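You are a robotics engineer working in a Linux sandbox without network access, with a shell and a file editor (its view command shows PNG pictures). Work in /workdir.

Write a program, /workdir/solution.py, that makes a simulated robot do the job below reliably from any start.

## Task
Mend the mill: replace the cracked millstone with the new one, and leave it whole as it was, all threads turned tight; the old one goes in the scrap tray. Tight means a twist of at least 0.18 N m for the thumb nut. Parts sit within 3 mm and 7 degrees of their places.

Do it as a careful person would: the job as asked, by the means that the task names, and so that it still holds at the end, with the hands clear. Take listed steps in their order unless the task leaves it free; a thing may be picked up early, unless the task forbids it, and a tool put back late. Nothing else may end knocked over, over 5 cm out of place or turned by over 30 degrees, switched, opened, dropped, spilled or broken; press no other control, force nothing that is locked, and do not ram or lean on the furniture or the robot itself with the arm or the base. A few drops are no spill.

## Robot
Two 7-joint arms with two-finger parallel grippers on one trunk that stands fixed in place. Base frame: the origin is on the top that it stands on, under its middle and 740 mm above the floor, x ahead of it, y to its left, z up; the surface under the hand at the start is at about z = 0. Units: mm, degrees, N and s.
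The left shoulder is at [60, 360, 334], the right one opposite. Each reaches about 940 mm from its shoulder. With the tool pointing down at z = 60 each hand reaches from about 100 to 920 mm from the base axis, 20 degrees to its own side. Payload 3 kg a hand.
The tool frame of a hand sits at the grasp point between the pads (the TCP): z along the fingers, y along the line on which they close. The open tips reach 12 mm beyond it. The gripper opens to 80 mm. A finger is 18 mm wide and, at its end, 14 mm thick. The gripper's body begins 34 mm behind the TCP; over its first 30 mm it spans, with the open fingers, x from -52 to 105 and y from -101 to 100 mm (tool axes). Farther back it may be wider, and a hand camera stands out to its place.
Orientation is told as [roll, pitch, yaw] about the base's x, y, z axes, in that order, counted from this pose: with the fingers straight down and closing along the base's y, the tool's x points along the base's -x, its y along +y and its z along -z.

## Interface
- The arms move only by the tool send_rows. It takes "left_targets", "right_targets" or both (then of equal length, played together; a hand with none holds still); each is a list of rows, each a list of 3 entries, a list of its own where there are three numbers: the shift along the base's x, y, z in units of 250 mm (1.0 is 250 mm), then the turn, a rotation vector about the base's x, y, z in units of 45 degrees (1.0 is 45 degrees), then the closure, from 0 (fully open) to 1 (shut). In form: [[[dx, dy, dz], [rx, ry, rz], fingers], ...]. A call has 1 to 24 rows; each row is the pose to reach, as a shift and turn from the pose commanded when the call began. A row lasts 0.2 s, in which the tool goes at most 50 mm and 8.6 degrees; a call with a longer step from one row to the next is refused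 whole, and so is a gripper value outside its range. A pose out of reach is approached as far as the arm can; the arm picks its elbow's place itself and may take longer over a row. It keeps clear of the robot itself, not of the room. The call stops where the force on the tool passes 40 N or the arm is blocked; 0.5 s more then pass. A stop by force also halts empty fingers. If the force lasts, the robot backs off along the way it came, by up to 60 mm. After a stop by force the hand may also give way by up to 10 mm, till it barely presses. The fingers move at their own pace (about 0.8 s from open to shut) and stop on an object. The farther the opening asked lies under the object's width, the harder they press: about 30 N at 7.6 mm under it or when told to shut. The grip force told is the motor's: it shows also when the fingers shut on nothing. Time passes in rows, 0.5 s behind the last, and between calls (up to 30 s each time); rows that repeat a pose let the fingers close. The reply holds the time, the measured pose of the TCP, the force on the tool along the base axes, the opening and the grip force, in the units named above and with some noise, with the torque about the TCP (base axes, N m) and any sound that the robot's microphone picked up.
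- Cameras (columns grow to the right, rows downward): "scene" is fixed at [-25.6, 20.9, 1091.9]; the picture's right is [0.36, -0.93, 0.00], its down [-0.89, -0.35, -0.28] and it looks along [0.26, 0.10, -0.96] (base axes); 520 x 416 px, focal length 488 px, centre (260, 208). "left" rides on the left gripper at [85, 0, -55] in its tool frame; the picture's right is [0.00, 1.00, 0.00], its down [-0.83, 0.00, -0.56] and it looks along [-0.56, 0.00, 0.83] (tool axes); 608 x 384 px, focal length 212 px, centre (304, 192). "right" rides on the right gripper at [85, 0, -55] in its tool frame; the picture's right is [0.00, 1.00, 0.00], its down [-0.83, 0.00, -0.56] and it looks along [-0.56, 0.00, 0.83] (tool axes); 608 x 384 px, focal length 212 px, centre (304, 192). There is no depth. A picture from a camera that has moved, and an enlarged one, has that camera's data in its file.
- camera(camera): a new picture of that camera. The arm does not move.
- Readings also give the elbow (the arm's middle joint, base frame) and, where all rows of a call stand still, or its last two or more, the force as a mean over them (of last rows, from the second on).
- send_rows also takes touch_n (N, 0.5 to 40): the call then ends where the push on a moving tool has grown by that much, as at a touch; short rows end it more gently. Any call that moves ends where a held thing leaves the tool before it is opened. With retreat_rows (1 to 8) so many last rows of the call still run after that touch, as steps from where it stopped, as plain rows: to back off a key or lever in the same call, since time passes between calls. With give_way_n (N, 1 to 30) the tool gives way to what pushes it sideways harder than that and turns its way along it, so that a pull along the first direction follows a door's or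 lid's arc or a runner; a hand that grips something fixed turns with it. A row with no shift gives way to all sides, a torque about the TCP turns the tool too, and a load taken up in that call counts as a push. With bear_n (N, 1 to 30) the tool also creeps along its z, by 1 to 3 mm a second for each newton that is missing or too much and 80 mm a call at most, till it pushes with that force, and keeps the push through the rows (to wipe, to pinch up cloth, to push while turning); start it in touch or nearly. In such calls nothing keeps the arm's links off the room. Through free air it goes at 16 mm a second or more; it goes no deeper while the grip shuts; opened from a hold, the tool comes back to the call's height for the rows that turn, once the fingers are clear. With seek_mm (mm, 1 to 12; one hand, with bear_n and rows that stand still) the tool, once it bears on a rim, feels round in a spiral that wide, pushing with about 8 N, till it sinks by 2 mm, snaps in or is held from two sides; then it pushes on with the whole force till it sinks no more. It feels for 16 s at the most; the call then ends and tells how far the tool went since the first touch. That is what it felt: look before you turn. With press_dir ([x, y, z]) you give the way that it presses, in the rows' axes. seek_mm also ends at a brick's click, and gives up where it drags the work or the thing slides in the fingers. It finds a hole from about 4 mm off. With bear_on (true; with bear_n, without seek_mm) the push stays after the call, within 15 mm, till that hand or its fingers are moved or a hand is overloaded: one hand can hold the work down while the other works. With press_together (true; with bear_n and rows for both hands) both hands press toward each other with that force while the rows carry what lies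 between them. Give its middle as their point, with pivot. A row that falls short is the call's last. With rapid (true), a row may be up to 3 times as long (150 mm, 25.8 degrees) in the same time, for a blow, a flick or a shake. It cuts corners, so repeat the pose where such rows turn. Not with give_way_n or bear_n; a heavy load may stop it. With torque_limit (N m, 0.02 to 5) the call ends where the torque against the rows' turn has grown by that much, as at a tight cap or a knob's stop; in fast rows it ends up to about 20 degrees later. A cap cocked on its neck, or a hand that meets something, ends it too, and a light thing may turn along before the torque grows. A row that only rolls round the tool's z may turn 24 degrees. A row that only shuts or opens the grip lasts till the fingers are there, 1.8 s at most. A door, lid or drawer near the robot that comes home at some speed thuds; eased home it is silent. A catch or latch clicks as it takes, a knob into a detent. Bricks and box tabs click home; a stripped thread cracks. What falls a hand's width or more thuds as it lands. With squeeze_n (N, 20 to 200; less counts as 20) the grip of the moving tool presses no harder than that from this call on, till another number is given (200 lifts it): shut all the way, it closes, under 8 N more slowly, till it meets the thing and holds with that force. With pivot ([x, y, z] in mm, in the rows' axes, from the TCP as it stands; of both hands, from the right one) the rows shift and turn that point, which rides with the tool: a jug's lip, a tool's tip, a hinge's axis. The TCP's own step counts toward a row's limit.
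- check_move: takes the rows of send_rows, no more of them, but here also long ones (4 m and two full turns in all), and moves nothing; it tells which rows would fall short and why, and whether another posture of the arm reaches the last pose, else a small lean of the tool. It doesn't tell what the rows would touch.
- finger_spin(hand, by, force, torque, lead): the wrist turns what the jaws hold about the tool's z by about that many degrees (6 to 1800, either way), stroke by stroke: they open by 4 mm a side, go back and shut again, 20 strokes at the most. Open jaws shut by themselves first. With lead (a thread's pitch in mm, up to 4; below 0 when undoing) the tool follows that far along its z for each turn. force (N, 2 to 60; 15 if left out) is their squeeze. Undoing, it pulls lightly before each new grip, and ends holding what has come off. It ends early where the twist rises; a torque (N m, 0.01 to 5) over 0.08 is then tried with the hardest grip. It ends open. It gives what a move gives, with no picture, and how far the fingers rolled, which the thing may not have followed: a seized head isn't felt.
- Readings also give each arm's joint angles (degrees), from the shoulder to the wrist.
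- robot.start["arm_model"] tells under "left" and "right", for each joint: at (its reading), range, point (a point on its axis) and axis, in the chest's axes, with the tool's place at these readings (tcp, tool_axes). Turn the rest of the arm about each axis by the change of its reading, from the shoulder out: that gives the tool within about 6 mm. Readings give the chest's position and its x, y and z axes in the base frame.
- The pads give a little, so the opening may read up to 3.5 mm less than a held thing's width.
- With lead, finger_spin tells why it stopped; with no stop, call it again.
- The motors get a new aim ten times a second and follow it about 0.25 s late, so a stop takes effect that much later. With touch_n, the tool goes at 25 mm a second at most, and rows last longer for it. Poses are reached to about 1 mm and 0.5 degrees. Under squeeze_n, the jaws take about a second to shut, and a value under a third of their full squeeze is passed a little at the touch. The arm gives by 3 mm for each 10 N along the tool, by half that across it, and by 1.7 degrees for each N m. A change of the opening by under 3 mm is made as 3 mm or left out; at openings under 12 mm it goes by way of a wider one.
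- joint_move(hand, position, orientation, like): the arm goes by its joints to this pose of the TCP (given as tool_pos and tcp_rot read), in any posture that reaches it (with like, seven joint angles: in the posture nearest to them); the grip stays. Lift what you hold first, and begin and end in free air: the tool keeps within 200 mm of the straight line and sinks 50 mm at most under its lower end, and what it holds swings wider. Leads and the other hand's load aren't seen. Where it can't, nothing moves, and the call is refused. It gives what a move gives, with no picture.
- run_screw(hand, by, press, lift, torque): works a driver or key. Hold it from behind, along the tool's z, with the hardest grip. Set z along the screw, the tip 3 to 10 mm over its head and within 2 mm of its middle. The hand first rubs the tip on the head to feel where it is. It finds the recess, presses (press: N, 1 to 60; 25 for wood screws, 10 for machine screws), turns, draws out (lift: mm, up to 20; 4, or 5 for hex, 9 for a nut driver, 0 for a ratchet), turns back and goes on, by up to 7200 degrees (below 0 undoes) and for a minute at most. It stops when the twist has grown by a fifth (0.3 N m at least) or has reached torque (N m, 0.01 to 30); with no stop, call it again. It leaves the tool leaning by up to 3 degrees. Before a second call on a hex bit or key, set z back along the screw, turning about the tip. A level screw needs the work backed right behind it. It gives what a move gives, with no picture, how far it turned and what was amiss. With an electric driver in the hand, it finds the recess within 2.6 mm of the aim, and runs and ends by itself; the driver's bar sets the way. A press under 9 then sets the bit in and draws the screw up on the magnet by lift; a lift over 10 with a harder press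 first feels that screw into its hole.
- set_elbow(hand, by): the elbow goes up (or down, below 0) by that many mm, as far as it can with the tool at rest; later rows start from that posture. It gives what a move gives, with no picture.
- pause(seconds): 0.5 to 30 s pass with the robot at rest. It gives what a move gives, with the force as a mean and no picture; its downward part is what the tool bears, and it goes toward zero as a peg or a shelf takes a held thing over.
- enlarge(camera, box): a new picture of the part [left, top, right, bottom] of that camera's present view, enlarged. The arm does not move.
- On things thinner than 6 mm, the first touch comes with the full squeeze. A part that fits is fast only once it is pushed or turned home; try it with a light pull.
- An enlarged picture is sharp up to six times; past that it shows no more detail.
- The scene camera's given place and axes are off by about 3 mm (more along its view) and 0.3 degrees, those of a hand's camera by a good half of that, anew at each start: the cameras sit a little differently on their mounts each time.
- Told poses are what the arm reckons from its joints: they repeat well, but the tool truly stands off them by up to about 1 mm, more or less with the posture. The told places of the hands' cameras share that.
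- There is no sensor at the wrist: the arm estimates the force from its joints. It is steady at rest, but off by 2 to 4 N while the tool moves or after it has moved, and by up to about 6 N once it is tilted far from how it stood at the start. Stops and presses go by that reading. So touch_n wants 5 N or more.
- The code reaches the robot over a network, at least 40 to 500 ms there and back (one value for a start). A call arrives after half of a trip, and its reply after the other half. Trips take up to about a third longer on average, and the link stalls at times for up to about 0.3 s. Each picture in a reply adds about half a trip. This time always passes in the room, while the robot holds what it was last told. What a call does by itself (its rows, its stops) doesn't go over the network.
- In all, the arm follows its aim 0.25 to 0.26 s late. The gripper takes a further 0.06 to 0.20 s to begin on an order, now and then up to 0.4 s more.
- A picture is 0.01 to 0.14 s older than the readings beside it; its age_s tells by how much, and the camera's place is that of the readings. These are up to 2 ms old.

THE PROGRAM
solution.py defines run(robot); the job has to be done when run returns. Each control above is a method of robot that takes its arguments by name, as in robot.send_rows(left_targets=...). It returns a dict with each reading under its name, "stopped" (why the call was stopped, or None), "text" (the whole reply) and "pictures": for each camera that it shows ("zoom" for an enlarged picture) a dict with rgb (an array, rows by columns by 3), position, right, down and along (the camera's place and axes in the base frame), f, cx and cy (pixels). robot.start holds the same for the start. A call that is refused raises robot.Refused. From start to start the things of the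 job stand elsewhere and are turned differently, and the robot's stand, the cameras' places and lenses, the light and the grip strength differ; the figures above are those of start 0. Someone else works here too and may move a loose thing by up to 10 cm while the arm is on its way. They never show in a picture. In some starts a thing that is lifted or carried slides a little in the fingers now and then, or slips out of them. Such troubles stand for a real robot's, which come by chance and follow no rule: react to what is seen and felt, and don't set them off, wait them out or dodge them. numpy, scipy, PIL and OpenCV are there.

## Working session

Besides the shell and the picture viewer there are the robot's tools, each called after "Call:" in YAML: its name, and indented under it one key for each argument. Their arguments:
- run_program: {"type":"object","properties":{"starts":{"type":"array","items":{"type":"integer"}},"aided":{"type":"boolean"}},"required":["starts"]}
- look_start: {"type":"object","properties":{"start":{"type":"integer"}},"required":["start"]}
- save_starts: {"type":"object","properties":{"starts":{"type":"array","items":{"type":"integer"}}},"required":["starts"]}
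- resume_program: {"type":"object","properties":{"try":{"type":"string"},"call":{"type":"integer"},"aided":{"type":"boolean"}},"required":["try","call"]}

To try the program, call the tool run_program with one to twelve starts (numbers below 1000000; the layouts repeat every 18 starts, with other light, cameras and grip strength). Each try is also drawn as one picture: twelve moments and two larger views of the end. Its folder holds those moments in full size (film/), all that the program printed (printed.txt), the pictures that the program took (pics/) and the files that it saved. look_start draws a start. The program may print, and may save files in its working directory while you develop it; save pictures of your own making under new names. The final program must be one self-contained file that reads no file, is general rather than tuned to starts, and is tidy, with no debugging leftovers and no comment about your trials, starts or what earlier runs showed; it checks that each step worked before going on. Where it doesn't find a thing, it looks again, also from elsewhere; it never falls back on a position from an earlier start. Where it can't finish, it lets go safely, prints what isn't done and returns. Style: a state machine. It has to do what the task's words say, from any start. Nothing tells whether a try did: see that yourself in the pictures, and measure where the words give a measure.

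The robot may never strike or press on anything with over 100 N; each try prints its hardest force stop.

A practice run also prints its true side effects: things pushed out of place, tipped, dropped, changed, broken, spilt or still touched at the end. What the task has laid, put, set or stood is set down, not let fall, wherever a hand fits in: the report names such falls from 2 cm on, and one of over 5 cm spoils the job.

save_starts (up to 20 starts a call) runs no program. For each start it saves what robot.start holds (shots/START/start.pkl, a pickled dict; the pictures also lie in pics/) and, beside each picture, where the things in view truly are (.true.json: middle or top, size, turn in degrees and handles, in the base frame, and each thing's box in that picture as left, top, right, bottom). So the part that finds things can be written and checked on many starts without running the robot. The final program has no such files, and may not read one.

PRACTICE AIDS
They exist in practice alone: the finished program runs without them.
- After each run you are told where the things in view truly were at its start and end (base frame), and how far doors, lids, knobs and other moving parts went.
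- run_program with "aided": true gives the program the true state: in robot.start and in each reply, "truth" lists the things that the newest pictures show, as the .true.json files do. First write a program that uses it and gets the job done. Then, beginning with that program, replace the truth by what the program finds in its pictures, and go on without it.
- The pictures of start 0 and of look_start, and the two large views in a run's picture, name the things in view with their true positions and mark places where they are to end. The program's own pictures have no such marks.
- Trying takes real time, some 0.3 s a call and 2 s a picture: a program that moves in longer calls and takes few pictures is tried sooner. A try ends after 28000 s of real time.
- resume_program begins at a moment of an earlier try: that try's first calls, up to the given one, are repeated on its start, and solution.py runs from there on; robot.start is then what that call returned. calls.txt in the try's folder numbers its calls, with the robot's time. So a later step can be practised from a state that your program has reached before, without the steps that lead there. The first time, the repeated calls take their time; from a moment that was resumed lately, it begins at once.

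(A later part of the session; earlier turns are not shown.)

```bash
cd /workdir; cat src/25_sight.py; cat src/30_aided.py
```

```text
# ---------------------------------------------------------------- Sight

# What a camera can see of a thing, in the thing's own frame: points on its edges with the
# way that these run, and points on its faces with their colours.
Marks = namedtuple('Marks', 'points runs faces colours')


class View:
    """A picture from a hand's camera, with the maps that shapes are matched against."""

    def __init__(self, picture, arm, mount):
        self.told = np.array(picture['position']), np.array([picture[axis] for axis in ('right', 'down', 'along')])
        self.f, self.centre = picture['f'], np.array([picture['cx'], picture['cy']]) - 0.5
        self.turned = arm.turned
        self.remount(mount)
        red, green, blue = np.moveaxis(np.log(picture['rgb'].astype(np.float32) + 8), -1, 0)
        self.tone = np.dstack([(red + green + blue) / 3, red - green, green - blue])
        self.likeness = self.sort_colours()
        self.open = self.beside_fingers(arm)
        self.contrasts = {}

    def remount(self, mount):
        """Correct the camera's place by a shift and a turn, given in the frame of the hand's pose."""
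        self.position = self.told[0] + self.turned @ mount[:3]
        self.axes = Rotation.from_rotvec(self.turned @ mount[3:], degrees=True).apply(self.told[1])

    def sort_colours(self):
        """How much each pixel is like each colour, going by how it differs from wood as bright as it."""
        light, warm, yellow = np.moveaxis(cv2.GaussianBlur(self.tone, (0, 0), 0.8), -1, 0)
        redder = warm - 0.33 * yellow - 0.06
        yellower = yellow + 0.5 * (np.maximum(light, 4.2) - 4.85) - 0.42
        wood = ramp(np.abs(yellower), 0.22, 0.12) * ramp(np.abs(redder), 0.1, 0.06)
        green, pale = ramp(redder, -0.08, -0.2), ramp(yellower, -0.06, -0.2)
        return np.array([wood, green, ramp(yellower, 0.06, 0.25), pale * (1 - green) * ramp(redder, 0.03, -0.02),
                         pale * (1 - green) * ramp(light, 4.6, 4.1), pale * ramp(redder, -0.03, 0.02),
                         ramp(redder, 0.06, 0.15), 1 - wood])

    def beside_fingers(self, arm):
        """The mask of the pixels that the hand leaves free."""
        mask = np.zeros(self.tone.shape[:2], np.uint8)
        mask[3:-3, 3:-3] = 1
        around = rotation(at((0, 0), 0, *grid(range(0, 360, 30), range(15, 180, 30)).T))[..., 2]
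        for *centre, radius in finger_spheres(arm.width):
            ball = self.project(place(centre + radius * around, arm.pose))
            cv2.fillConvexPoly(mask, cv2.convexHull(ball.astype(np.int32)), 0)
        return mask

    def project(self, points):
        seen = (points - self.position) @ self.axes.T
        return self.centre + self.f * seen[..., :2] / np.maximum(seen[..., 2:], 1)

    def scale(self, point):
        """Pixels to the mm at a point."""
        return self.f / max(20, (point - self.position) @ self.axes[2])

    def index(self, pixels):
        column, row = np.moveaxis(np.clip(pixels + 0.5, 0, np.array(self.open.shape[::-1]) - 1).astype(int), -1, 0)
        return row, column

    def project_edges(self, marks, poses):
        """Where the edges lie in the picture, and their normals there."""
        pixels = self.project(place(marks.points, poses))
        run = self.project(place(marks.points + 0.1 * marks.runs, poses)) - pixels
        return pixels, run[..., ::-1] * (1, -1) / (length(run)[..., None] + 1e-9)

    def contrast(self, blur, pixels, normals):
        """The squared colour contrast across and along edges with these normals."""
        blur = 1.3 ** np.clip(round(np.log(blur) / np.log(1.3)), 0, 10)
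        if blur not in self.contrasts:
            image = cv2.GaussianBlur(self.tone * np.float32([1, 2, 1.5]), (0, 0), blur) * np.float32(2.5 * blur)
            gy, gx = np.gradient(image, axis=(0, 1))
            self.contrasts[blur] = np.dstack([(gx * gx).sum(-1), (gx * gy).sum(-1), (gy * gy).sum(-1)])
        xx, xy, yy = np.moveaxis(cv2.remap(self.contrasts[blur], pixels.astype(np.float32), None, cv2.INTER_LINEAR), -1, 0)
        nx, ny = np.moveaxis(normals, -1, 0)
        across = xx * nx * nx + 2 * xy * nx * ny + yy * ny * ny
        return across, xx + yy - across

    def evidence(self, marks, poses, tolerance):
        """For each pose: how many edge and face marks the picture bears out, and how many it shows."""
        pixels, normals = self.project_edges(marks, poses)
        across, along = self.contrast(tolerance * self.scale(poses[:, :3].mean(0)), pixels, normals)
        edges, spots = self.open[self.index(pixels)], self.index(self.project(place(marks.faces, poses)))
        faces = self.open[spots]
        return np.array([(edges * (across - along) / (across + along + 0.04)).sum(1), edges.sum(1),
                         (faces * self.likeness[(marks.colours, *spots)]).sum(1), faces.sum(1)])


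def rate(sightings, poses, tolerance):
    """How well the pictures agree with each pose: near 0 for chance, up to 1."""
    scores = []
    for some in np.array_split(poses, len(poses) // 2000 + 1):
        edges, edge_count, faces, face_count = sum(view.evidence(marks, some, tolerance) for view, marks in sightings)
        doubt = 4 + 0.1 * sum(len(marks.points) for _, marks in sightings)
        scores.append(edges / (edge_count + doubt) * (0.5 + 0.5 * faces / (face_count + 2)))
    return np.concatenate(scores)


def snap(sightings, unpack, start, slack, reaches):
    """Draw the edges of a shape onto those of the pictures.

    unpack turns the figures that are sought into a pose; slack is how far each of them is
    likely to be from 0; reaches are the mm within which edges are sought, round by round.
    """
    figures, steps = np.array(start, float), np.linspace(-1, 1, 31)
    for reach in reaches:
        pose, matches = unpack(figures), []
        for view, marks in sightings:
            pixels, normals = view.project_edges(marks, pose)
            scale = view.scale(place(marks.points, pose).mean(0))
            trials = pixels[:, None] + max(reach * scale, 2) * steps[:, None] * normals[:, None]
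            across, along = view.contrast(reach * scale / 5, trials, normals[:, None])
            strength = np.sqrt(np.maximum(across - along, 0))
            best = np.arange(len(pixels)), np.argmax(strength * (1 - 0.5 * steps ** 2), 1)
            weights = strength[best] / (strength[best] + 0.25) * (np.abs(steps[best[1]]) < 1) / max(0.2 * reach * scale, 0.4)
            matches.append((view, marks.points, trials[best], normals * weights[:, None]))

        def misses(trial):
            pose = unpack(trial)
            gaps = np.concatenate([np.sum((view.project(place(points, pose)) - targets) * normals, 1)
                                   for view, points, targets, normals in matches])
            return np.append(np.sign(gaps) * np.sqrt(np.log1p(gaps ** 2)), 2 * trial / slack)

        figures = optimize.least_squares(misses, figures, max_nfev=8, x_scale=slack).x
    return figures


class Eye:
    """Finds the things in the pictures of the hands' cameras."""

    SURE = 0.33
    ZOOM = 608 / 384

    def __init__(self, robot, room):
        self.robot, self.room = robot, room
        self.mounts = {'left': np.zeros(6), 'right': np.zeros(6)}
        self.cameras = {}

    def picture(self, arm):
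        view = View(self.robot.camera(camera=arm.hand)['pictures'][arm.hand], arm, self.mounts[arm.hand])
        self.cameras[arm.hand] = view, arm.pose
        return view

    def zoom(self, arm, name, pose, margin=18):
        """An enlarged picture of a thing; the box is aimed by way of the last whole picture."""
        whole, then = self.cameras[arm.hand]
        points = place(local(place(SHAPES[name].hull, pose), arm.pose), then)
        size, pixels = np.array(whole.open.shape[::-1]), whole.project(points)
        low, high = np.clip([pixels.min(0), pixels.max(0)], 0, size)
        half = np.max((high - low) / 2 / (self.ZOOM, 1)) + margin * whole.scale(points.mean(0))
        half = np.clip(half, size[1] / 12, size[1] / 2) * np.array([self.ZOOM, 1])
        middle = np.clip((low + high) / 2, half, size - half)
        box = [int(round(side)) for side in (*(middle - half), *(middle + half))]
        return View(self.robot.enlarge(camera=arm.hand, box=box)['pictures']['zoom'], arm, self.mounts[arm.hand])

    def marks(self, name, pose, eye, shown):
        """The marks that the thing does not hide from the eye itself, and that pass the test shown."""
        shape, eye = SHAPES[name], local(eye, pose)

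        def visible(points, notes):
            far = length(eye - points)[:, None]
            rays = points[:, None] + (eye - points)[:, None] * np.minimum(np.geomspace(1, 300, 45) / far, 0.8)[..., None]
            keep = (shape.distance(rays).min(1) > -0.15) & shown(place(rays.reshape(-1, 3), pose).reshape(rays.shape))
            return points[keep], notes[keep]

        return Marks(*visible(*shape.edges(eye)), *visible(shape.faces, shape.colours))

    def sightings(self, name, views, pose, load=None):
        """For each view that shows the thing, the marks that nothing else hides."""
        def shown(rays):
            clear = self.room.distance(rays, [name], 0)
            if load and load[0] != name:
                clear = np.minimum(clear, SHAPES[load[0]].distance(local(rays, load[1])) - 2)
            return (clear.min(1) > -0.5) & (view.open[view.index(view.project(rays[:, 0]))] > 0)

        found = []
        for view in views:
            marks = self.marks(name, pose, view.position, shown)
            if len(marks.points) > 8:
                found.append((view, marks))
        return found

    def track(self, name, views, guess, offsets, slack, step, load=None):
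        """The best pose among the offsets from a guess, drawn onto the edges, and its score."""
        def unpack(offset):
            return shifted(guess, *offset.T)

        sightings = self.sightings(name, views, guess, load)
        if not sightings:
            return guess, 0
        offset = offsets[np.argmax(rate(sightings, unpack(offsets), 0.6 * step))]
        for reaches in ((1.5 * step, step), (0.7 * step, 0.5 * step)):
            sightings = self.sightings(name, views, unpack(offset), load)
            if not sightings:
                return guess, 0
            offset = snap(sightings, unpack, offset, np.array(slack), reaches)
        return unpack(offset), rate(sightings, unpack(offset)[None], 0.25 * step)[0]

    def settle(self, name, views, guess, load=None):
        """Track a thing that lies about where and how it is thought to."""
        step = SHAPES[name].spacing / 2 + 0.5
        shifts, level = step * np.arange(-5, 6), upright(guess)
        spins = {NUT: [0], RUNNER: range(-45, 45, 6), NEW: range(-45, 45, 6), OLD: range(-45, 45, 6)}.get(name, [0])
        turns = [0] if level and len(spins) > 1 else np.arange(-4, 5) * min(4, 500 / SHAPES[name].radius)
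        slack = [20, 20, 1 if level else 4, 20 if len(turns) > 1 else 0.01, 0.01 if level else 8, 60 if len(spins) > 1 else 0.01]
        return self.track(name, views, guess, grid(shifts, shifts, [0], turns, [0], spins), slack, step, load)

    def sweep(self, name, views, spots, stances, count):
        """The likeliest poses over the spots; stances are (tilt, spin, height of what it lies on)."""
        shape, poses, scores = SHAPES[name], [], []
        for tilt, spin, height in stances:
            stance = shape.resting(at((0, 0), 0, 0, tilt, spin), height)
            marks = self.marks(name, stance, np.array([0, 0, 2e3]), lambda rays: True)
            marks = Marks(*(part[::len(part) // 50 + 1] for part in marks))
            round_ = tilt % 180 == 0 and name not in (CRANK, TRAY, LEAFLET)
            yaws = [0] if round_ else np.arange(0, 180 if name == TRAY else 360, np.clip(1000 / shape.radius, 5, 20))
            trials = np.vstack([stance + at(spots, yaw=yaw) for yaw in yaws])
            poses.append(trials)
            scores.append(rate([(view, marks) for view in views], trials, shape.spacing / 2 + 1))
        poses, scores, best = np.vstack(poses), np.concatenate(scores), []
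        for _ in range(count):
            best.append(poses[np.argmax(scores)])
            scores[(apart(poses, best[-1]) < shape.radius / 2) & (np.abs(poses - best[-1])[:, 3:].max(1) < 45)] = -1
        return best

    def spots(self, name, middle=None, reach=np.inf):
        """The places on the table where the thing has room to be."""
        step = SHAPES[name].spacing + 2
        spots = at(grid(np.arange(-100, 900, step), np.arange(-700, 800, step)), 10)[:, :3]
        spots = spots[(self.room.inside(spots) > 0) & (True if middle is None else apart(spots, middle) < reach)]
        return spots[self.room.distance(spots, [name]) > 8]

    def locate(self, name, views, spots, stances=((0, 0, 0),), load=None):
        """The best pose of a thing over the spots, and its score."""
        if not len(spots):
            return None, 0
        return max((self.settle(name, views, guess, load) for guess in self.sweep(name, views, spots, stances, 5)),
                   key=lambda found: found[1])
import pickle
NAMES = {NUT: 'thumb nut', CRANK: 'mill crank', RUNNER: 'runner stone', OLD: 'cracked millstone', NEW: 'new millstone',
         MILL: 'poppy seed mill', TRAY: 'scrap tray', LEAFLET: 'leaflet'}
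LOG = []
import builtins, os
np.set_printoptions(precision=1, suppress=True, linewidth=200)


def print(*a):
    with open('log.txt', 'a') as f:
        builtins.print(*a, file=f)
    if os.getcwd() == '/tmp' or str(a[0]).startswith('Trouble'):
        builtins.print(*a)


class Eye:
    def __init__(self, robot, room):
        self.robot, self.room = robot, room
        self.truth, self.last, self.carried = {}, {}, set()
        self.note(robot.start)
        self.mount = {}
        for arm in room.arms:
            pic = robot.start['pictures'][arm.hand]
            self.mount[arm.hand] = dict(position=(pic['position'] - arm.pose[:3]) @ arm.turned, f=pic['f'],
                                        axes=np.array([pic['right'], pic['down'], pic['along']]) @ arm.turned)

    def note(self, reply):
        self.now = {}
        for t in reply['truth']:
            if 'centre' in t or t['name'] not in self.now:
                self.now[t['name']] = t
        self.truth.update(self.now)

    def look(self, arm, tag, point=None, half=None):
        if point is None:
            reply = self.robot.camera(camera=arm.hand)
        else:
            m = self.mount[arm.hand]
            d = m['axes'] @ ((point[:3] - arm.pose[:3]) @ arm.turned - m['position'])
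            c, r = np.array([304, 192]) + m['f'] * d[:2] / d[2], np.clip(m['f'] * half / d[2], 32, 192)
            size = np.array([r * 608 / 384, r])
            c = np.clip(c, size, np.array([608, 384]) - size)
            reply = self.robot.enlarge(camera=arm.hand, box=[int(round(v)) for v in (*(c - size), *(c + size))])
        self.note(reply)
        LOG.append(dict(tag=tag, hand=arm.hand, pose=arm.pose, turned=arm.turned, width=arm.width, held=arm.held,
                        grip=arm.grip and tuple(arm.grip), truth=self.now, mounted=list(self.room.mounted), time=reply.get('time')))
        for t in self.now.values():
            c, old = t.get('centre'), self.last.get(t['name'])
            if c and old and not (arm.held and NAMES[arm.held] == t['name']) and t['name'] not in self.carried and np.abs(np.subtract(c, old)).max() > 3:
                print('   ! shifted', t['name'], old, '->', c, t['yaw'], t['tilt'])
            if c:
                self.last[t['name']] = c
                self.carried.discard(t['name'])
        if arm.held:
            self.carried.add(NAMES[arm.held])
        pickle.dump(LOG, open('log.pkl', 'wb'))

    def pose(self, name):
        t = self.truth[NAMES[name]]
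        c = t.get('centre', t.get('top'))
        pose = np.array([c[0], c[1], t.get('foot_top_z', [0])[0], t['yaw'], 0.])
        if name == CRANK:
            pose = shifted(pose, -39)
        if name == MILL:
            pose = shifted(pose, 0, 12)
        return pose

    def find(self, arm, name, guess):
        self.look(arm, 'find ' + name, guess[:3] + (0, 0, 20), {TRAY: 110, CRANK: 100, MILL: 95}.get(name, 60))
        if NAMES[name] not in self.now:
            return None
        if self.now[NAMES[name]].get('tilt', 0) > 8:
            print('TILTED', self.now[NAMES[name]])
        return self.pose(name)

    def in_hand(self, arm, tag):
        name, grip = arm.held, arm.grip
        self.look(arm, tag + ' ' + name, place(grip.part_points([(0, 0, 5)]), arm.pose)[0], 55)
        t = self.truth[NAMES[name]]
        pose = self.pose(name)
        pose[2] = t['centre'][2] - t['size'][2] / 2
        off = (arm.pose[:3] - pose[:3]) @ rotation(np.array([0, 0, 0, arm.pose[3], 0]))
        spin = grip.spin + wrap(pose[3] - arm.pose[3] - grip.spin, PARTS[name].period) if PARTS[name].period else grip.spin
        print('   in hand', tag, name, (off - grip[:3]).round(1), round(spin - grip.spin, 1), t['tilt'], arm.width)
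        if name == CRANK:
            off[2] = grip.up if t['tilt'] else off[2]
        return Grip(off[0], 0, off[2], spin, grip.tilt)
```

```bash
cd /workdir; cat src/40_job.py
```

```text
class Job:
    """The state machine: each state does one step, checks it and names the next state."""

    VIEWS = [(370, 60, 430, 0, 34), (340, 60, 430, 0, -5)]

    def __init__(self, robot):
        self.robot = robot
        self.right, self.left = Arm(robot, 'right'), Arm(robot, 'left')
        self.arm = self.right
        self.room = Room([self.right, self.left])
        self.eye = Eye(robot, self.room)
        self.part = None
        self.scrapped = self.tight = False
        self.spins = {}
        self.troubles = 0

    def run(self):
        state = self.survey
        for _ in range(120):
            if not state:
                break
            try:
                print(f'{state.__name__} {self.part}', self.arm.pose.round(1))
                state = state()
            except Trouble as trouble:
                print('Trouble:', trouble, self.arm.pose.round(1), self.arm.stopped)
                self.troubles += 1
                state = self.recover if self.troubles < 7 else None

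    def travel(self, options, skip=()):
        """Go to the first pose of the best option that the arm can follow to its end."""
        arm = self.arm
        for option in self.room.rank(arm, options, skip)[:12]:
            for way in itertools.islice(self.room.routes(arm, option.poses[0]), 0, 5, 4):
                if arm.can_follow(way + list(option.poses[1:])):
                    arm.go(*way)
                    return option
            print('   cannot', option.poses.round().tolist())
        raise Trouble('there is no clear way to the next step')

    def park_left(self):
        """Swing the left arm round its base, where it leaves the whole table to the right one."""
        for azimuth, radius, height, like in ((75, 340, 540, [-30, 0, 125, 0, 95, 0]), (135, 340, 540, [-30, 0, 125, 0, 95, 0]),
                                              (135, 480, 370, [5, 0, 120, 0, 62, 0])):
            pose = shifted(np.array([*self.left.shoulder[:2], height, azimuth, 0]), radius)
            self.left.read(self.robot.joint_move(hand='left', position=pose[:3].tolist(), orientation=[0, 0, azimuth],
                                                 like=[-azimuth, *like]))

    def survey(self):
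        eye, room = self.eye, self.room
        self.left.go(np.array([330., 520, 520, 0, 0]))
        eye.look(self.left, 'left')
        self.park_left()
        for view in self.VIEWS:
            self.right.go(np.array(view, float))
            eye.look(self.right, 'survey')
        for name in (MILL, TRAY, LEAFLET, NEW):
            room.poses[name] = eye.pose(name)
        room.poses[MILL][:2] = eye.pose(NUT)[:2]
        for name in room.mounted:
            room.poses[name] = room.seat(name)
        return self.study_mill

    def study_mill(self):
        arm, room = self.arm, self.room
        mill = room.poses[MILL]
        for turn, tilt in ((-80, 0), (30, 35), (100, 0)):
            options = [Option(abs(off), [np.array([*mill[:2], 215, arm.azimuth(mill) + turn + off, tilt])], arm.spheres(80), None)
                       for off in range(-60, 61, 15)]
            self.travel(options)
            self.eye.find(arm, MILL, mill + (0, 0, 90, 0, 0))
        return self.decide

    def decide(self):
        room = self.room
        if OLD in room.mounted:
            self.part = room.mounted[-1]
            return self.unscrew if self.part == NUT else self.take_off
        if not self.scrapped:
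            self.part = OLD
            return self.pick_up
        for self.part in (NEW, RUNNER, CRANK, NUT):
            if self.part not in room.mounted:
                return self.pick_up
        return self.finish if self.tight else self.screw_on

    def after_taking(self):
        if not self.fitting:
            return self.set_aside
        if self.part == OLD:
            return self.scrap
        return self.set_aside if OLD in self.room.mounted else self.fit

    # Taking hold

    def grips(self, name, fitting):
        """The grips on a part at this pose, with their costs."""
        spins = {CRANK: np.add.outer([180] if fitting else [0, 180], [0, -15, 15, -30, 30]).ravel(),
                 RUNNER: range(0, 360, 90)}.get(name, range(0, 360, 10))
        tilts = [STONE_TILT] if name == NEW and fitting or name == OLD and OLD in self.room.mounted else [0]
        if name == OLD not in self.room.mounted or not fitting:
            tilts = [0, 15, 30]
        return [(tilt / 5 + (abs(wrap(spin, 180)) if name == CRANK else 0), plain_grip(name, spin, tilt))
                for spin in spins for tilt in tilts]

    def over_mill(self, pose, grip):
        return np.array([*pose[:2], max(200, SPINDLE_TOP + 18 + grip.up), *pose[3:]])

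    def close_on(self, name, grip):
        arm = self.arm
        arm.jaws(0)
        if not -3.5 < arm.width - PARTS[name].width < 2:
            width = arm.width
            arm.jaws(PARTS[name].opening)
            raise Trouble(f'the jaws shut to {width:.0f} mm and not on the {name}')
        arm.held, arm.grip = name, grip
        self.room.poses.pop(name)
        if name in self.room.mounted:
            self.room.mounted.remove(name)

    def take_off(self):
        self.fitting = True
        arm, room, name = self.arm, self.room, self.part
        pose, opening = room.poses[name], PARTS[name].opening
        options = []
        for cost, grip in self.grips(name, True):
            work = grip.hand_pose(pose)
            options.append(Option(cost, [self.over_mill(work, grip), work], arm.spheres(opening), grip))
        arm.opening = opening
        option = self.travel(options, room.mounted + ['spindle'])
        hover, work = option.poses
        found = self.eye.find(arm, name, pose)
        print('   seen', found)
        arm.go(shifted(work, up=25))
        if arm.feel(work, force=10):
            raise Trouble(f'the fingers met something on the way to the {name}')
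        self.close_on(name, option.grip)
        self.eye.in_hand(arm, 'seated')
        self.spins[name] = option.grip.spin
        arm.go(hover, step=12)
        arm.grip = self.eye.in_hand(arm, 'lifted')
        return self.after_taking

    def pick_options(self, name, fitting):
        room, opening = self.room, PARTS[name].opening
        options = []
        for (cost, grip), out in itertools.product(self.grips(name, fitting), (0, 60)):
            work = grip.hand_pose(room.poses[name])
            poses = [shifted(work, out, up=65), shifted(work, out, up=6), work]
            hand = self.arm.spheres(opening)
            load = self.arm.spheres(opening, name, grip)[len(hand):]
            free = room.clearance(between(work, poses[::-1], 8, 8), load, [name])
            if free.min() >= min(6, free[0]) and free[-5:].min() >= 6:
                options.append(Option(cost + out / 6 + 40 * (grip.spin != self.spins.get(name, grip.spin)), poses, hand, grip))
        return options

    def pick_up(self):
        arm, room, name = self.arm, self.room, self.part
        for self.fitting in (True, False):
            options = self.pick_options(name, self.fitting)
            if room.rank(arm, options, [name], least=7):
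                break
        else:
            return self.slide
        arm.opening = PARTS[name].opening
        option = self.travel(options, [name])
        pose = room.poses[name]
        self.eye.look(arm, 'wide ' + name)
        found = self.eye.find(arm, name, pose)
        if found is None:
            return self.search
        room.poses[name] = found
        moved = found - pose
        moved[3] = wrap(moved[3], PARTS[name].period) if name in (RUNNER, CRANK) else 0
        if np.linalg.norm(moved[:3]) > 6 or abs(moved[3]) > 6:
            print('   MOVED', moved)
            return self.pick_up
        hover, low, work = option.poses + moved
        grip = option.grip
        if name in (NEW, OLD):
            grip = grip._replace(spin=found[3] - work[3])
        arm.go(shifted(low, up=20))
        if arm.feel(low, work, force=10):
            raise Trouble(f'the fingers met something on the way to the {name}')
        again = self.eye.find(arm, name, found)
        if np.abs(again - found).max() > 2:
            print('   MOVED LATE', again - found)
        self.close_on(name, grip)
        arm.go(shifted(work, up=6), low, hover, step=15)
        arm.grip = self.eye.in_hand(arm, 'lifted')
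        return self.after_taking

    def slide(self):
        """Draw a stone that no grip can reach into the open, with the shut fingertips on its top."""
        room, name = self.room, self.part
        pose, arm = room.poses[name], self.right
        ends = np.array([shifted(np.append(pose[:3], [angle, 0]), length) for angle in range(0, 360, 10) for length in (50, 90, 130)])
        ends[:, 3] = pose[3]
        rim = np.array([(29 * np.cos(a), 29 * np.sin(a), 8, 0) for a in np.radians(range(0, 360, 20))])
        least = min(5, room.clearance(pose, rim, [name]) - 0.5)
        costs = self.spot_costs(name, ends)
        ends = [(costs[k], ends[k]) for k in np.argsort(costs)
                if room.clearance(between(pose, [ends[k]], 10, 1), rim, [name]).min() >= least][:8]
        outward = bearing(pose - room.poses[MILL])
        options = []
        for (cost, end), off, yaw in itertools.product(ends, (0, 16), range(0, 360, 20)):
            press = shifted(np.array([*pose[:2], pose[2] + 29, outward, 0]), off, turn=yaw)
            options.append(Option(cost + off, [shifted(press, up=65), press, press + end - pose], arm.spheres(0), None))
        arm.opening = 80
        hover, press, end = self.travel(options, [name]).poses
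        found = self.eye.find(arm, name, pose)
        if found is None:
            return self.search
        room.poses[name] = found
        if np.linalg.norm(found[:2] - pose[:2]) < 5:
            arm.jaws(0)
            arm.go(shifted(press, up=14))
            if not arm.feel(shifted(press, up=-8)) or arm.pose[2] > press[2] + 4:
                raise Trouble(f'the fingertips did not come to rest on the {name}')
            print('   pressing', (arm.pose - press).round(1))
            arm.move(arm.aim + end - press, step=10, bear_n=10)
            print('   slid', (arm.pose - end).round(1), arm.stopped)
            arm.go(shifted(arm.aim, up=65))
            arm.jaws(80)
            room.poses[name] = self.eye.find(arm, name, found + end - press)
            print('   lies', (room.poses[name] - (found + end - press)).round(1))
        return self.pick_up

    # Setting down

    def spot_costs(self, name, spots):
        """How ill each place on the table suits the part."""
        room = self.room
        free = np.min([room.distance(place([(x, y, 20)], spots)[:, 0], [name]) - radius
                       for x, y, radius, _, _ in PARTS[name].solids], 0)

        def away(pose):
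            return np.linalg.norm(spots[:, :2] - pose[:2], axis=1)

        costs = 0.2 * away(room.poses[MILL]) + 1.2 * np.maximum(0, 70 - free) + 1e3 * (free < 20)
        costs += (0.4 if name in (OLD, NEW) else 0.15) * np.abs(away(self.arm.shoulder) - 480)
        if name == NEW:
            places, index = np.unique(spots[:, :2], axis=0, return_inverse=True)
            hands = np.array([(*xy, MILLSTONE.grasp, self.arm.azimuth(xy) + turn, STONE_TILT)
                              for xy in places for turn in range(-100, 171, 30)])
            ease = np.minimum(room.clearance(hands, self.arm.spheres(80), [name]), room.ease(self.arm, hands, [name]))
            costs += 10 * np.maximum(0, 25 - ease.reshape(len(places), -1).max(1))[index]
        elif NEW not in room.mounted:
            costs += np.maximum(0, 220 - away(room.poses[NEW]))
        return costs + 1e3 * (away(room.poses[TRAY]) < 90)

    def lower(self, work):
        """Lower the load until it stands."""
        arm = self.arm
        arm.go(shifted(work, up=14), step=25)
        if not arm.feel(shifted(work, up=-10)):
            raise Trouble(f'the {self.part} found nothing to stand on')

    def set_aside(self):
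        arm, room, name = self.arm, self.room, self.part
        mill, grip = room.poses[MILL], arm.grip
        spheres = arm.spheres(PARTS[name].opening, name, grip)
        spots = np.array([(*shifted(np.array([*mill[:3], angle, 0]), radius)[:2], 0, yaw, 0)
                          for radius in range(140, 330, 30) for angle in range(0, 360, 12)
                          for yaw in arm.azimuth(mill) + grip.spin + np.arange(-60, 151, 30)])
        costs = self.spot_costs(name, spots)
        options = [Option(costs[k], [shifted(grip.hand_pose(spots[k]), up=65), grip.hand_pose(spots[k])], spheres, grip)
                   for k in np.argsort(costs)[:600] if costs[k] < 1e3]
        option = self.travel(options)
        hover, work = option.poses
        arm.grip = grip = self.eye.in_hand(arm, 'carried')
        self.lower(work)
        print('   stood at', (arm.pose - work).round(1))
        arm.release()
        room.poses[name] = shifted(np.array([*work[:2], 0, work[3], 0]), -grip.ahead, turn=grip.spin)
        arm.go(hover)
        found = self.eye.find(arm, name, room.poses[name])
        print('   stands', (found - room.poses[name]).round(1))
        room.poses[name] = found
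        return self.decide

    def tray_options(self, grip):
        """A stone that is held aslant may be leant to clear the rim; its low edge then touches first."""
        tray, options = self.room.poses[TRAY], []
        spheres = self.arm.spheres(72)
        for yaw, lean, off in itertools.product(range(0, 360, 15), (15, 25, 7) if grip.tilt > 35 else (0,),
                                                ((0, 0), (22, 0), (-22, 0), (0, 12), (0, -12))):
            height = TRAY_FLOOR + grip.up + 29 * np.sin(np.radians(lean))
            work = np.array([*shifted(tray, *off)[:2], height, tray[3] + yaw, grip.tilt - lean])
            cost = abs(lean - 15) + 0.5 * np.hypot(*off)
            options.append(Option(cost, [shifted(work, 70, up=110), shifted(work, up=60), work], spheres, grip))
        return options

    def scrap(self):
        arm, room = self.arm, self.room
        tray = room.poses[TRAY]
        option = self.travel(self.tray_options(arm.grip))
        room.poses[TRAY] = found = self.eye.find(arm, TRAY, tray)
        if np.linalg.norm(found[:2] - tray[:2]) > 6:
            print('   MOVED', found - tray)
            return self.after_taking
        _, hover, work = option.poses + np.append(found[:2] - tray[:2], [0, 0, 0])
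        arm.go(hover)
        self.lower(work)
        print('   stood at', (arm.pose - work).round(1))
        arm.release()
        arm.go(shifted(work, up=80))
        room.poses[OLD] = self.eye.find(arm, OLD, np.append(found[:2], [TRAY_FLOOR, 0, 0]))
        print('   stands', room.poses[OLD], self.eye.pose(TRAY))
        self.scrapped = True
        return self.decide

    def fit(self):
        arm, room, name = self.arm, self.room, self.part
        part, grip = PARTS[name], arm.grip
        options = []
        for turn in range(0, 360, part.period or 15):
            work = grip.hand_pose(room.seat(name, room.poses[MILL][3] + turn))
            cost = 60 * (name == RUNNER and turn != 0)
            options.append(Option(cost, [self.over_mill(work, grip), work], arm.spheres(part.width + 14), grip))
        option = self.travel(options, room.mounted + ['spindle'])
        arm.grip = self.eye.in_hand(arm, 'carried')
        self.eye.find(arm, MILL, room.poses[MILL] + (0, 0, 60, 0, 0))
        seat = room.seat(name, option.poses[1][3] + grip.spin)
        work = arm.grip.hand_pose(seat)
        entry = SPINDLE_TOP - part.seat
        arm.go(shifted(work, up=entry + 8), step=20)
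        rest = THREAD if name == NUT else 0
        for _ in range(3):
            touched = arm.feel(shifted(work, up=rest - 6))
            high = arm.pose[2] - work[2] - rest
            print('   touch', touched, round(high, 1), (arm.pose - work).round(1))
            if high < 2:
                break
            arm.send([arm.aim] * 2, bear_n=8, seek_mm=4)
            print('   seek', (arm.pose - work).round(1), arm.stopped[:100])
        else:
            raise Trouble(f'the {name} does not go home')
        self.eye.in_hand(arm, 'seated')
        room.poses[name] = seat
        room.mounted.append(name)
        if name == NUT:
            return self.screw_on
        arm.release()
        arm.go(self.over_mill(work, grip), step=20)
        print('   sits', self.eye.find(arm, name, seat), seat)
        return self.decide

    # The thread

    def stroke_range(self, height):
        """The widest range of yaws that the hand can sweep on the nut."""
        arm, room = self.arm, self.room
        mill = room.poses[MILL]
        yaws = arm.azimuth(mill) + 45 + np.arange(-140, 141, 10.)
        poses = np.array([(*mill[:2], height, yaw, 0) for yaw in yaws])
        clear = room.clearance(poses, arm.spheres(44), room.mounted + ['spindle']) > 6
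        spans = [(a, b) for a in range(0, len(yaws), 2) for b in range(a + 6, len(yaws), 2) if clear[a:b + 1].all()]
        spans.sort(key=lambda span: span[0] - span[1])
        here = np.array([*mill[:2], height, arm.aim[3], 0])
        reach = {}
        for span in spans:
            for end in span:
                if end not in reach:
                    reach[end] = arm.can_follow([here, poses[end]])
            if reach[span[0]] and reach[span[1]]:
                return yaws[span[0]], yaws[span[1]]
        raise Trouble('the hand has no room to turn the nut')

    def stroke(self, start, end, height, **options):
        """Go back to one yaw with the jaws open, shut them, and turn the nut to the other."""
        arm, mill = self.arm, self.room.poses[MILL]
        back = np.array([*mill[:2], height, start, 0])
        if not arm.near(back):
            arm.held = None
            arm.jaws(41)
            arm.go(np.array([*back[:3], arm.aim[3], 0]), back, turn=23)
        if arm.opening:
            arm.jaws(0)
        if abs(arm.width - PARTS[NUT].width) > 3.5:
            raise Trouble('the jaws did not shut on the nut')
        rise = PITCH * (end - start) / 360 - 0.8 * (end < start)
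        arm.move(shifted(back, up=rise, turn=end - start), turn=23, **options)
        print('   stroke', arm.pose.round(1), arm.width, arm.stopped[:60])

    def unscrew(self):
        self.fitting = True
        arm, room = self.arm, self.room
        grip, seat = plain_grip(NUT, 0), room.poses[NUT]
        arm.opening = PARTS[NUT].opening
        options = []
        for yaw in range(0, 360, 15):
            work = grip.hand_pose(room.seat(NUT, yaw))
            options.append(Option(0, [self.over_mill(work, grip), work], arm.spheres(50), grip))
        hover, work = self.travel(options, room.mounted + ['spindle']).poses
        print('   seen', self.eye.find(arm, NUT, seat))
        low, high = self.stroke_range(work[2])
        print('   range', low, high)
        arm.go(shifted(work, up=25))
        if arm.feel(work, force=10):
            raise Trouble('the fingers met something on the way to the nut')
        height, turned = work[2], 0
        while turned < 360 * (THREAD / PITCH + 4):
            self.stroke(low, high, height)
            turned += high - low
            height = work[2] + min(THREAD, PITCH * turned / 360)
            if height > work[2] + THREAD - 0.3 and self.comes_off():
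                break
        else:
            raise Trouble('the nut does not come off')
        self.close_on(NUT, grip)
        arm.go(np.array([*arm.aim[:2], hover[2], arm.aim[3], 0]), step=12)
        arm.grip = self.eye.in_hand(arm, 'lifted')
        return self.after_taking

    def comes_off(self):
        """Pull lightly on the nut: on its thread it holds the hand back."""
        arm = self.arm
        aim, before = arm.aim, arm.pose[2]
        arm.move(shifted(aim, up=3), step=1)
        print('   pull', round(arm.pose[2] - before, 1), arm.force)
        if arm.pose[2] - before > 2:
            return True
        arm.move(aim)
        return False

    def screw_on(self):
        arm, room = self.arm, self.room
        seated = PARTS[NUT].seat + PARTS[NUT].grasp
        low, high = self.stroke_range(arm.aim[2])
        print('   range', low, high)
        start, height = np.clip(arm.aim[3], low + 20, high), arm.pose[2]
        turned = 0
        while turned + start - low < 360 * (THREAD / PITCH - 0.2):
            self.stroke(start, low, height, torque_limit=0.3)
            turned += start - low
            start, height = high, seated + THREAD - PITCH * turned / 360
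            if arm.stopped:
                break
        arm.held = arm.grip = None
        return self.tighten

    def tighten(self):
        arm, room = self.arm, self.room
        arm.jaws(41)
        self.eye.find(arm, NUT, room.poses[NUT])
        arm.go(np.array([*arm.aim[:3], arm.azimuth(arm.aim) + 100, 0]), turn=23)
        felt = 0
        for _ in range(8):
            arm.read(self.robot.finger_spin(hand=arm.hand, by=360, torque=TWIST, lead=PITCH, force=30))
            print('   spin', arm.pose.round(1), arm.width, arm.stopped[:80], arm.text)
            arm.opening = arm.width
            felt += 'torque' in arm.stopped
            if felt == 2:
                break
        self.tight = felt == 2
        arm.jaws(50)
        self.eye.find(arm, NUT, room.poses[NUT])
        arm.go(np.array([*arm.aim[:2], 215, arm.aim[3], 0]))
        print('   sits', self.eye.find(arm, NUT, room.poses[NUT]), self.eye.pose(CRANK))
        return self.finish

    def search(self):
        arm = self.arm
        self.travel([Option(0, [np.array(self.VIEWS[0], float)], arm.spheres(80), None)])
        self.eye.look(arm, 'search')
        print('   search', self.eye.now.get(NAMES[self.part]))
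        self.room.poses[self.part] = pose = self.eye.pose(self.part)
        if np.linalg.norm(pose[:2] - self.room.poses[MILL][:2]) < 5:
            self.room.mounted.append(self.part)
        return self.decide

    def recover(self):
        arm = self.arm
        if arm.held and arm.width > PARTS[arm.held].width - 4.5:
            arm.go(np.array([*arm.aim[:2], 230, *arm.aim[3:]]))
            return self.after_taking
        self.eye.look(arm, 'trouble')
        print('   ', self.eye.now.get(NAMES.get(self.part)))
        arm.held = arm.grip = None
        arm.jaws(PARTS[self.part].opening if self.part else 80)
        arm.go(np.array([*arm.aim[:2], max(arm.aim[2], 230), *arm.aim[3:]]))
        return self.search

    def finish(self):
        self.arm.go(shifted(self.arm.aim, up=120))
        self.eye.look(self.arm, 'end')


def run(robot):
    Job(robot).run()
```

```bash
cd /workdir; cat dev/data.py dev/overlay.py dev/t5.py dev/layouts.py dev/mock.py src/resume.py build.sh; ls runs; ls shots
```

```text
import pickle,glob,os,sys,json,numpy as np,cv2
sys.path.insert(0,'/workdir/dev')
from util import load,proj
from mont import mont
from layouts import layout
def run_items(d):
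    L=pickle.load(open(d+'/log.pkl','rb')); fs=sorted(f for f in glob.glob(d+'/pics/*.png') if not os.path.basename(f).startswith('000_'))
    assert len(L)==len(fs),(d,len(L),len(fs))
    n=int(d.split('start')[1]); 
    for i,(l,f) in enumerate(zip(L,fs)): l.update(file=f,start=n,run=d,i=i)
    return L
RUNS=sorted(glob.glob('/workdir/runs/014_start*')+glob.glob('/workdir/runs/017_start*'))
RUNS=[d for d in RUNS if not d.endswith('014_start6')]
def items(runs=RUNS):
    return [l for d in runs for l in run_items(d)]
def tpose(t):
    c=t.get('centre',t.get('top')); p=np.array([c[0],c[1],t.get('foot_top_z',[0])[0],t['yaw'],0.])
    a=np.radians(p[3]); n=t['name']
    if n=='mill crank': p[:2]-=39*np.array([np.cos(a),np.sin(a)])
    if n=='poppy seed mill': p[:2]+=12*np.array([-np.sin(a),np.cos(a)])
    if 'size' in t and len(t['size'])==3 and n!='scrap tray': p[2]=c[2]-t['size'][2]/2
    if n in('scrap tray','leaflet','poppy seed mill'): p[2]=0
    return p
import sys; sys.path.insert(0,'/workdir/dev')
from data import *
import types
def loadsrc(*names):
    m=types.ModuleType('S'); exec(compile(''.join(open('/workdir/src/'+n).read() for n in names),'S','exec'),m.__dict__); return m
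TN={'thumb nut':'thumb nut','mill crank':'crank','runner stone':'runner stone','cracked millstone':'cracked millstone','new millstone':'new millstone','poppy seed mill':'mill','scrap tray':'scrap tray','leaflet':'leaflet'}
def truths(l): 
    o={TN[k]:tpose(t) for k,t in l['truth'].items()}
    if 'crank' in o and l['truth']['mill crank']['tilt'] in (2,3,4): o['crank'][4]=3; o['crank'][2]+=1.5
    return o
def crop(pic,P,size=420,m=15):
    q=proj(pic,P); lo=q.min(0)-m; hi=q.max(0)+m; c=(lo+hi)/2; r=(hi-lo).max()/2; s=size/2/r
    M=np.array([[s,0,size/2-s*(c[0]-.5)],[0,s,size/2-s*(c[1]-.5)]]); im=cv2.warpAffine(pic['rgb'][:,:,::-1],M,(size,size),flags=cv2.INTER_CUBIC)
    im=(255*(im/255.)**.7).astype(np.uint8)
    return im,(lambda P:(proj(pic,P)-c)*s+size/2)
def dots(im,q,col=(0,255,255)):
    for x,y in q:
        if abs(x)<1e4 and abs(y)<1e4: cv2.circle(im,(int(x*16),int(y*16)),16,col,-1,cv2.LINE_AA,4)
import sys; sys.path.insert(0,'/workdir/dev')
from overlay import *
import time
np.set_printoptions(precision=1,suppress=True,linewidth=200)
S=loadsrc('00_head.py','10_arm.py','20_room.py','25_sight.py')
class A:
    def __init__(s,l): s.turned=l['turned']; s.pose=np.r_[l['pose'],0][:6]; s.width=l['width']; s.hand=l['hand']
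class B:
    def __init__(s,y): s.shoulder=np.array([60,y,334.])
def mk(l,mount=np.zeros(6)):
    pic=load(l['file']); v=S.View(pic,A(l),mount); v.pic=pic; return v
def world(I,i):
    T={'leaflet':tpose(layout(I[0]['start']%18)['leaflet'])}
    for l in I[:i+1]: T.update(truths(l))
    return {k:np.r_[p,0] for k,p in T.items()}
def setup():
    room=S.Room([B(-360),B(360)]); return room,S.Eye(None,room)
if __name__=='__main__':
    ims=[]
    for d in RUNS:
        I=run_items(d); T=world(I,len(I)); T.update(world(I,5)); room,eye=setup(); V=[mk(l) for l in I[:3]]; t=time.time(); out=[]
        for v in V:
            i=v.index(v.project(room.cells())); room.add_bare((v.likeness[0][i]>.5)&(v.open[i]>0))
        for name in ('mill','leaflet','scrap tray','new millstone'):
            sp=eye.spots(name); c=[eye.settle(name,V,g) for g in eye.sweep(name,V,sp,[(0,0,0)],5)]
            p,s=max(c,key=lambda c:c[1]); room.poses[name]=p; e=p-T[name]
            other=max([b for a,b in c if S.apart(a,p)>30],default=0)
            out.append(f"{name[:4]} {s:.2f}/{other:.2f} {S.apart(p,T[name]):.0f} {S.wrap(S.heading(e),{'scrap tray':180,'new millstone':90}.get(name,360)):.0f}")
        print(d[-11:],' | '.join(out),round(time.time()-t,1),flush=True)
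        im=np.dstack([room.bare*120,(room.to_edge>0)*80,0*room.bare]).astype(np.uint8); im=cv2.resize(im,None,fx=2,fy=2,interpolation=0)
        W=S.place([(y,-420*0+0,0) for y in (0,)],T['mill']); a=S.place([(x,420,0) for x in np.arange(-900,900,10)],T['mill'])
        dots(im,((a[:,:2]-room.CORNER)/5)[:,::-1],(0,0,255))
        for k,p in room.poses.items(): dots(im,((S.place(S.SHAPES[k].hull,p)[:,:2]-room.CORNER)/5)[:,::-1],(255,255,255))
        ims.append(im)
    mont(ims,5,'/workdir/m.png')
import json,pickle,glob,numpy as np
def layout(s):
    T={}
    for f in sorted(glob.glob(f'/workdir/shots/{s}/pics/*.true.json')):
        for t in json.load(open(f))['things']:
            if 'centre' in t or t['name'] not in T: T[t['name']]=t
    for f in glob.glob(f'/workdir/runs/012_start{s}/log.pkl'):
        tr=pickle.load(open(f,'rb'))[1]
        for t in (tr.values() if isinstance(tr,dict) else tr):
            if 'centre' in t or t['name'] not in T: T[t['name']]=t
    return T
if __name__=='__main__':
    for s in range(18):
        T=layout(s); print(s,len(T),[(k,T[k].get('centre',T[k].get('top')),T[k]['yaw']) for k in ('scrap tray',) if k in T])
import sys,pickle,copy,time,numpy as np,importlib.util,os
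from scipy.spatial.transform import Rotation as Rot
sys.path.insert(0,'/workdir/dev')
from layouts import layout
def loadsol(f='/workdir/solution.py'):
    spec=importlib.util.spec_from_file_location('sol',f); m=importlib.util.module_from_spec(spec); spec.loader.exec_module(m); return m
S=loadsol()
class Refused(Exception): pass
class Mock:
    Refused=Refused
    def __init__(s,n,shift=None):
        s.start=pickle.load(open(f'/workdir/shots/{n}/start.pkl','rb')); T=layout(n); s.t=0; s.calls=0
        nut=T['thumb nut']; x,y,_=nut['centre']; yaw=T['mill crank']['yaw']
        s.P={k:np.array([x,y,p.seat,yaw,0.]) for k,p in S.PARTS.items()}
        s.P[S.MILL]=np.array([x,y,0,yaw,0.])
        for k,nm in ((S.NEW,'new millstone'),(S.TRAY,'scrap tray'),(S.LEAFLET,'leaflet')):
            t=T.get(nm,dict(top=[300,-200,0],yaw=-90)); c=t.get('centre',t.get('top')); s.P[k]=np.array([c[0],c[1],0,t['yaw'],0.])
        if shift is not None: s.P[S.NEW][:2]+=shift
        s.p={h:np.array(s.start[h+'_tool_pos']) for h in('left','right')}; s.R={h:np.eye(3) for h in s.p}; s.yaw={h:0. for h in s.p}; s.w={h:80. for h in s.p}
        s.held=None; s.start['truth']=s.truth(); s.turned=0
    def truth(s):
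        o=[]
        H={S.NUT:22,S.CRANK:44,S.RUNNER:53,S.OLD:16,S.NEW:16}
        names={S.NUT:'thumb nut',S.CRANK:'mill crank',S.RUNNER:'runner stone',S.OLD:'cracked millstone',S.NEW:'new millstone',S.MILL:'poppy seed mill',S.TRAY:'scrap tray',S.LEAFLET:'leaflet'}
        for k,p in s.P.items():
            c=S.shifted(p,39) if k==S.CRANK else S.shifted(p,0,-12) if k==S.MILL else p
            h=H.get(k,10); o.append(dict(name=names[k],centre=[c[0],c[1],p[2]+h/2],size=[0,0,h],yaw=p[3],tilt=0,foot_top_z=[p[2],p[2]+h]))
        return o
    def rep(s,stopped=None):
        s.calls+=1
        r=dict(stopped=stopped,time=s.t,text='',truth=s.truth(),pictures={})
        for h,sd in(('left',-1),('right',1)):
            az=np.degrees(np.arctan2(s.p[h][1]+360*sd,s.p[h][0]-60))
            r[h+'_tool_pos']=list(s.p[h]); r[h+'_tcp_rot']=list(Rot.from_matrix(s.R[h]).as_euler('xyz',degrees=True)); r[h+'_width']=s.w[h]; r[h+'_joint angles']=[0]*6+[sd*(az-s.yaw[h])]
        return r
    def camera(s,**k): return s.rep()
    enlarge=camera
    def check_move(s,**k):
        assert len(list(k.values())[0])<=24
        return {}
    def joint_move(s,hand,position,orientation,like=None):
        s.p[hand]=np.array(position); s.R[hand]=Rot.from_euler('xyz',orientation,degrees=True).as_matrix(); s.yaw[hand]=orientation[2]; return s.rep()
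    def finger_spin(s,hand,by,**k):
        s.t+=10
        if by<0: return s.rep('it has come off its thread')
        s.held=None; s.w[hand]=38; s.P[S.NUT][2]=134; return s.rep('rose to the torque')
    def send_rows(s,**k):
        h='left' if 'left_targets' in k else 'right'; rows=k[h+'_targets']; assert 1<=len(rows)<=24
        p0,R0=s.p[h].copy(),s.R[h].copy(); s.t+=0.6
        for d,r,g in rows:
            p=p0+250*np.array(d); R=Rot.from_rotvec(45*np.array(r),degrees=True).as_matrix()@R0
            ang=np.degrees(Rot.from_matrix(R@s.R[h].T).magnitude()); dp=p-s.p[h]
            assert np.linalg.norm(dp)<=50 and ang<=24 and 0<=g<=1,(dp,ang,g)
            assert ang<=8.6 or abs(R[2,2])>.999
            dy=S.wrap(S.bearing(R[:,1])-90-s.yaw[h]); s.yaw[h]+=dy; s.p[h],s.R[h]=p,R; s.t+=.2; w=80*(1-g)
            if s.held and s.hh==h:
                n=s.held; P=s.P[n]; P[:3]=p+R@s.off; P[3]+=dy
                on=np.linalg.norm(P[:2]-s.P[S.MILL][:2])<5
                floor=S.PARTS[n].seat+(7.4*(n==S.NUT and 'touch_n' in k)) if on else 11*(n==S.OLD)
                if 'torque_limit' in k and P[2]<130: return s.rep('torque')
                if P[2]<floor-.5 and 'touch_n' in k: s.p[h][2]+=floor-P[2]; P[2]=floor; return s.rep('touch')
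                if w>S.PARTS[n].width: s.held=None; P[2]=P[2] if n==S.NUT and on else floor
                else: w=S.PARTS[n].width
            elif w<5 and s.w[h]<5 and np.linalg.norm(s.P[S.NEW][:3]+(0,0,29)-p+dp)<19:
                if p[2]<28.5 and 'touch_n' in k: s.p[h][2]=29; return s.rep('touch')
                if 'bear_n' in k: s.P[S.NEW][:2]+=dp[:2]
            elif w<5:
                n=min(S.PARTS,key=lambda n:np.linalg.norm(s.P[n][:3]+(0,0,S.PARTS[n].grasp)-p))
                if np.linalg.norm(s.P[n][:3]+(0,0,S.PARTS[n].grasp)-p)<10: s.held=n; s.hh=h; s.off=(s.P[n][:3]-p)@R; w=S.PARTS[n].width
            s.w[h]=w
        return s.rep()
if __name__=='__main__':
    os.chdir('/tmp')
    for n in map(int,sys.argv[1:]):
        t=time.time(); m=Mock(n); print('=====',n); S.run(m); print('DONE',n,round(m.t),m.calls,round(time.time()-t,1))
ARM_MODEL = {'left': {'at': [15.76, 14.46, 3.24, 92.77, -0.85, 72.76, 19.23], 'range': [[-164.0, 164.0], [-99.0, 99.0], [-164.0, 164.0], [6.0, 174.0], [-164.0, 164.0], [-33.0, 179.0], [-209.0, 119.0]], 'point': [[60.0, 360.0, 0.0], [60.0, 360.0, 0.0], [136.0, 338.6, 306.0], [211.5, 312.4, 285.4], [581.4, 185.2, 250.7], [581.4, 185.2, 250.7], [664.6, 156.3, 143.7]], 'axis': [[0.0, 0.0, -1.0], [0.2716, 0.9624, 0.0], [-0.2404, 0.0678, -0.9683], [0.3239, 0.946, -0.0141], [-0.9024, 0.3134, 0.2958], [0.3281, 0.9446, 0.0001], [-0.0006, 0.0001, 1.0]], 'slides': [False, False, False, False, False, False, False], 'tcp': [664.7, 156.3, 43.7], 'tool_axes': [[-1.0, -0.0013, -0.0006], [-0.0013, 1.0, -0.0001], [0.0006, -0.0001, -1.0]]}, 'right': {'at': [3.83, -52.63, -2.92, 155.76, -2.47, 76.94, 2.46], 'range': [[-164.0, 164.0], [-99.0, 99.0], [-164.0, 164.0], [6.0, 174.0], [-164.0, 164.0], [-33.0, 179.0], [-209.0, 119.0]], 'point': [[60.0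, -360.0, 0.0], [60.0, -360.0, 0.0], [-190.6, -376.8, 191.8], [-140.4, -377.6, 257.3], [252.0, -363.2, 250.2], [252.0, -363.2, 250.2], [339.8, -359.4, 143.0]], 'axis': [[0.0, 0.0, 1.0], [-0.0668, 0.9978, 0.0], [-0.793, -0.0531, 0.607], [-0.0359, 0.9985, 0.0404], [0.9727, 0.0441, -0.2276], [-0.0457, 0.999, -0.0015], [-0.0016, -0.0016, -1.0]], 'slides': [False, False, False, False, False, False, False], 'tcp': [339.6, -359.5, 43.0], 'tool_axes': [[-1.0, -0.0028, 0.0016], [-0.0028, 1.0, -0.0016], [-0.0016, -0.0016, -1.0]]}}
CHEST = [0.0, 0.0, 334.1]


def patch(robot):
    robot.start.setdefault('arm_model', ARM_MODEL)
    robot.start.setdefault('chest position', CHEST)


#!/bin/sh
# usage: build.sh files...
cd /workdir/src; cat "$@" > ../solution.py; cd ..; python -m py_compile solution.py
002_start0
003_start0
004_start0
005_start0
006_start0
007_start0
008_start0
009_start0
010_start0
011_start0
012_start1
012_start10
012_start11
012_start13
012_start14
012_start15
012_start16
012_start3
012_start6
012_start8
013_start6
014_start1
014_start11
014_start14
014_start3
014_start6
014_start8
015_start6
016_start11
017_start18
017_start20
017_start22
017_start23
017_start24
017_start25
017_start26
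017_start27
017_start29
017_start31
017_start33
017_start35
018_start29
019_start26
0
1
10
11
12
13
14
15
16
17
2
3
4
5
6
7
8
9
```

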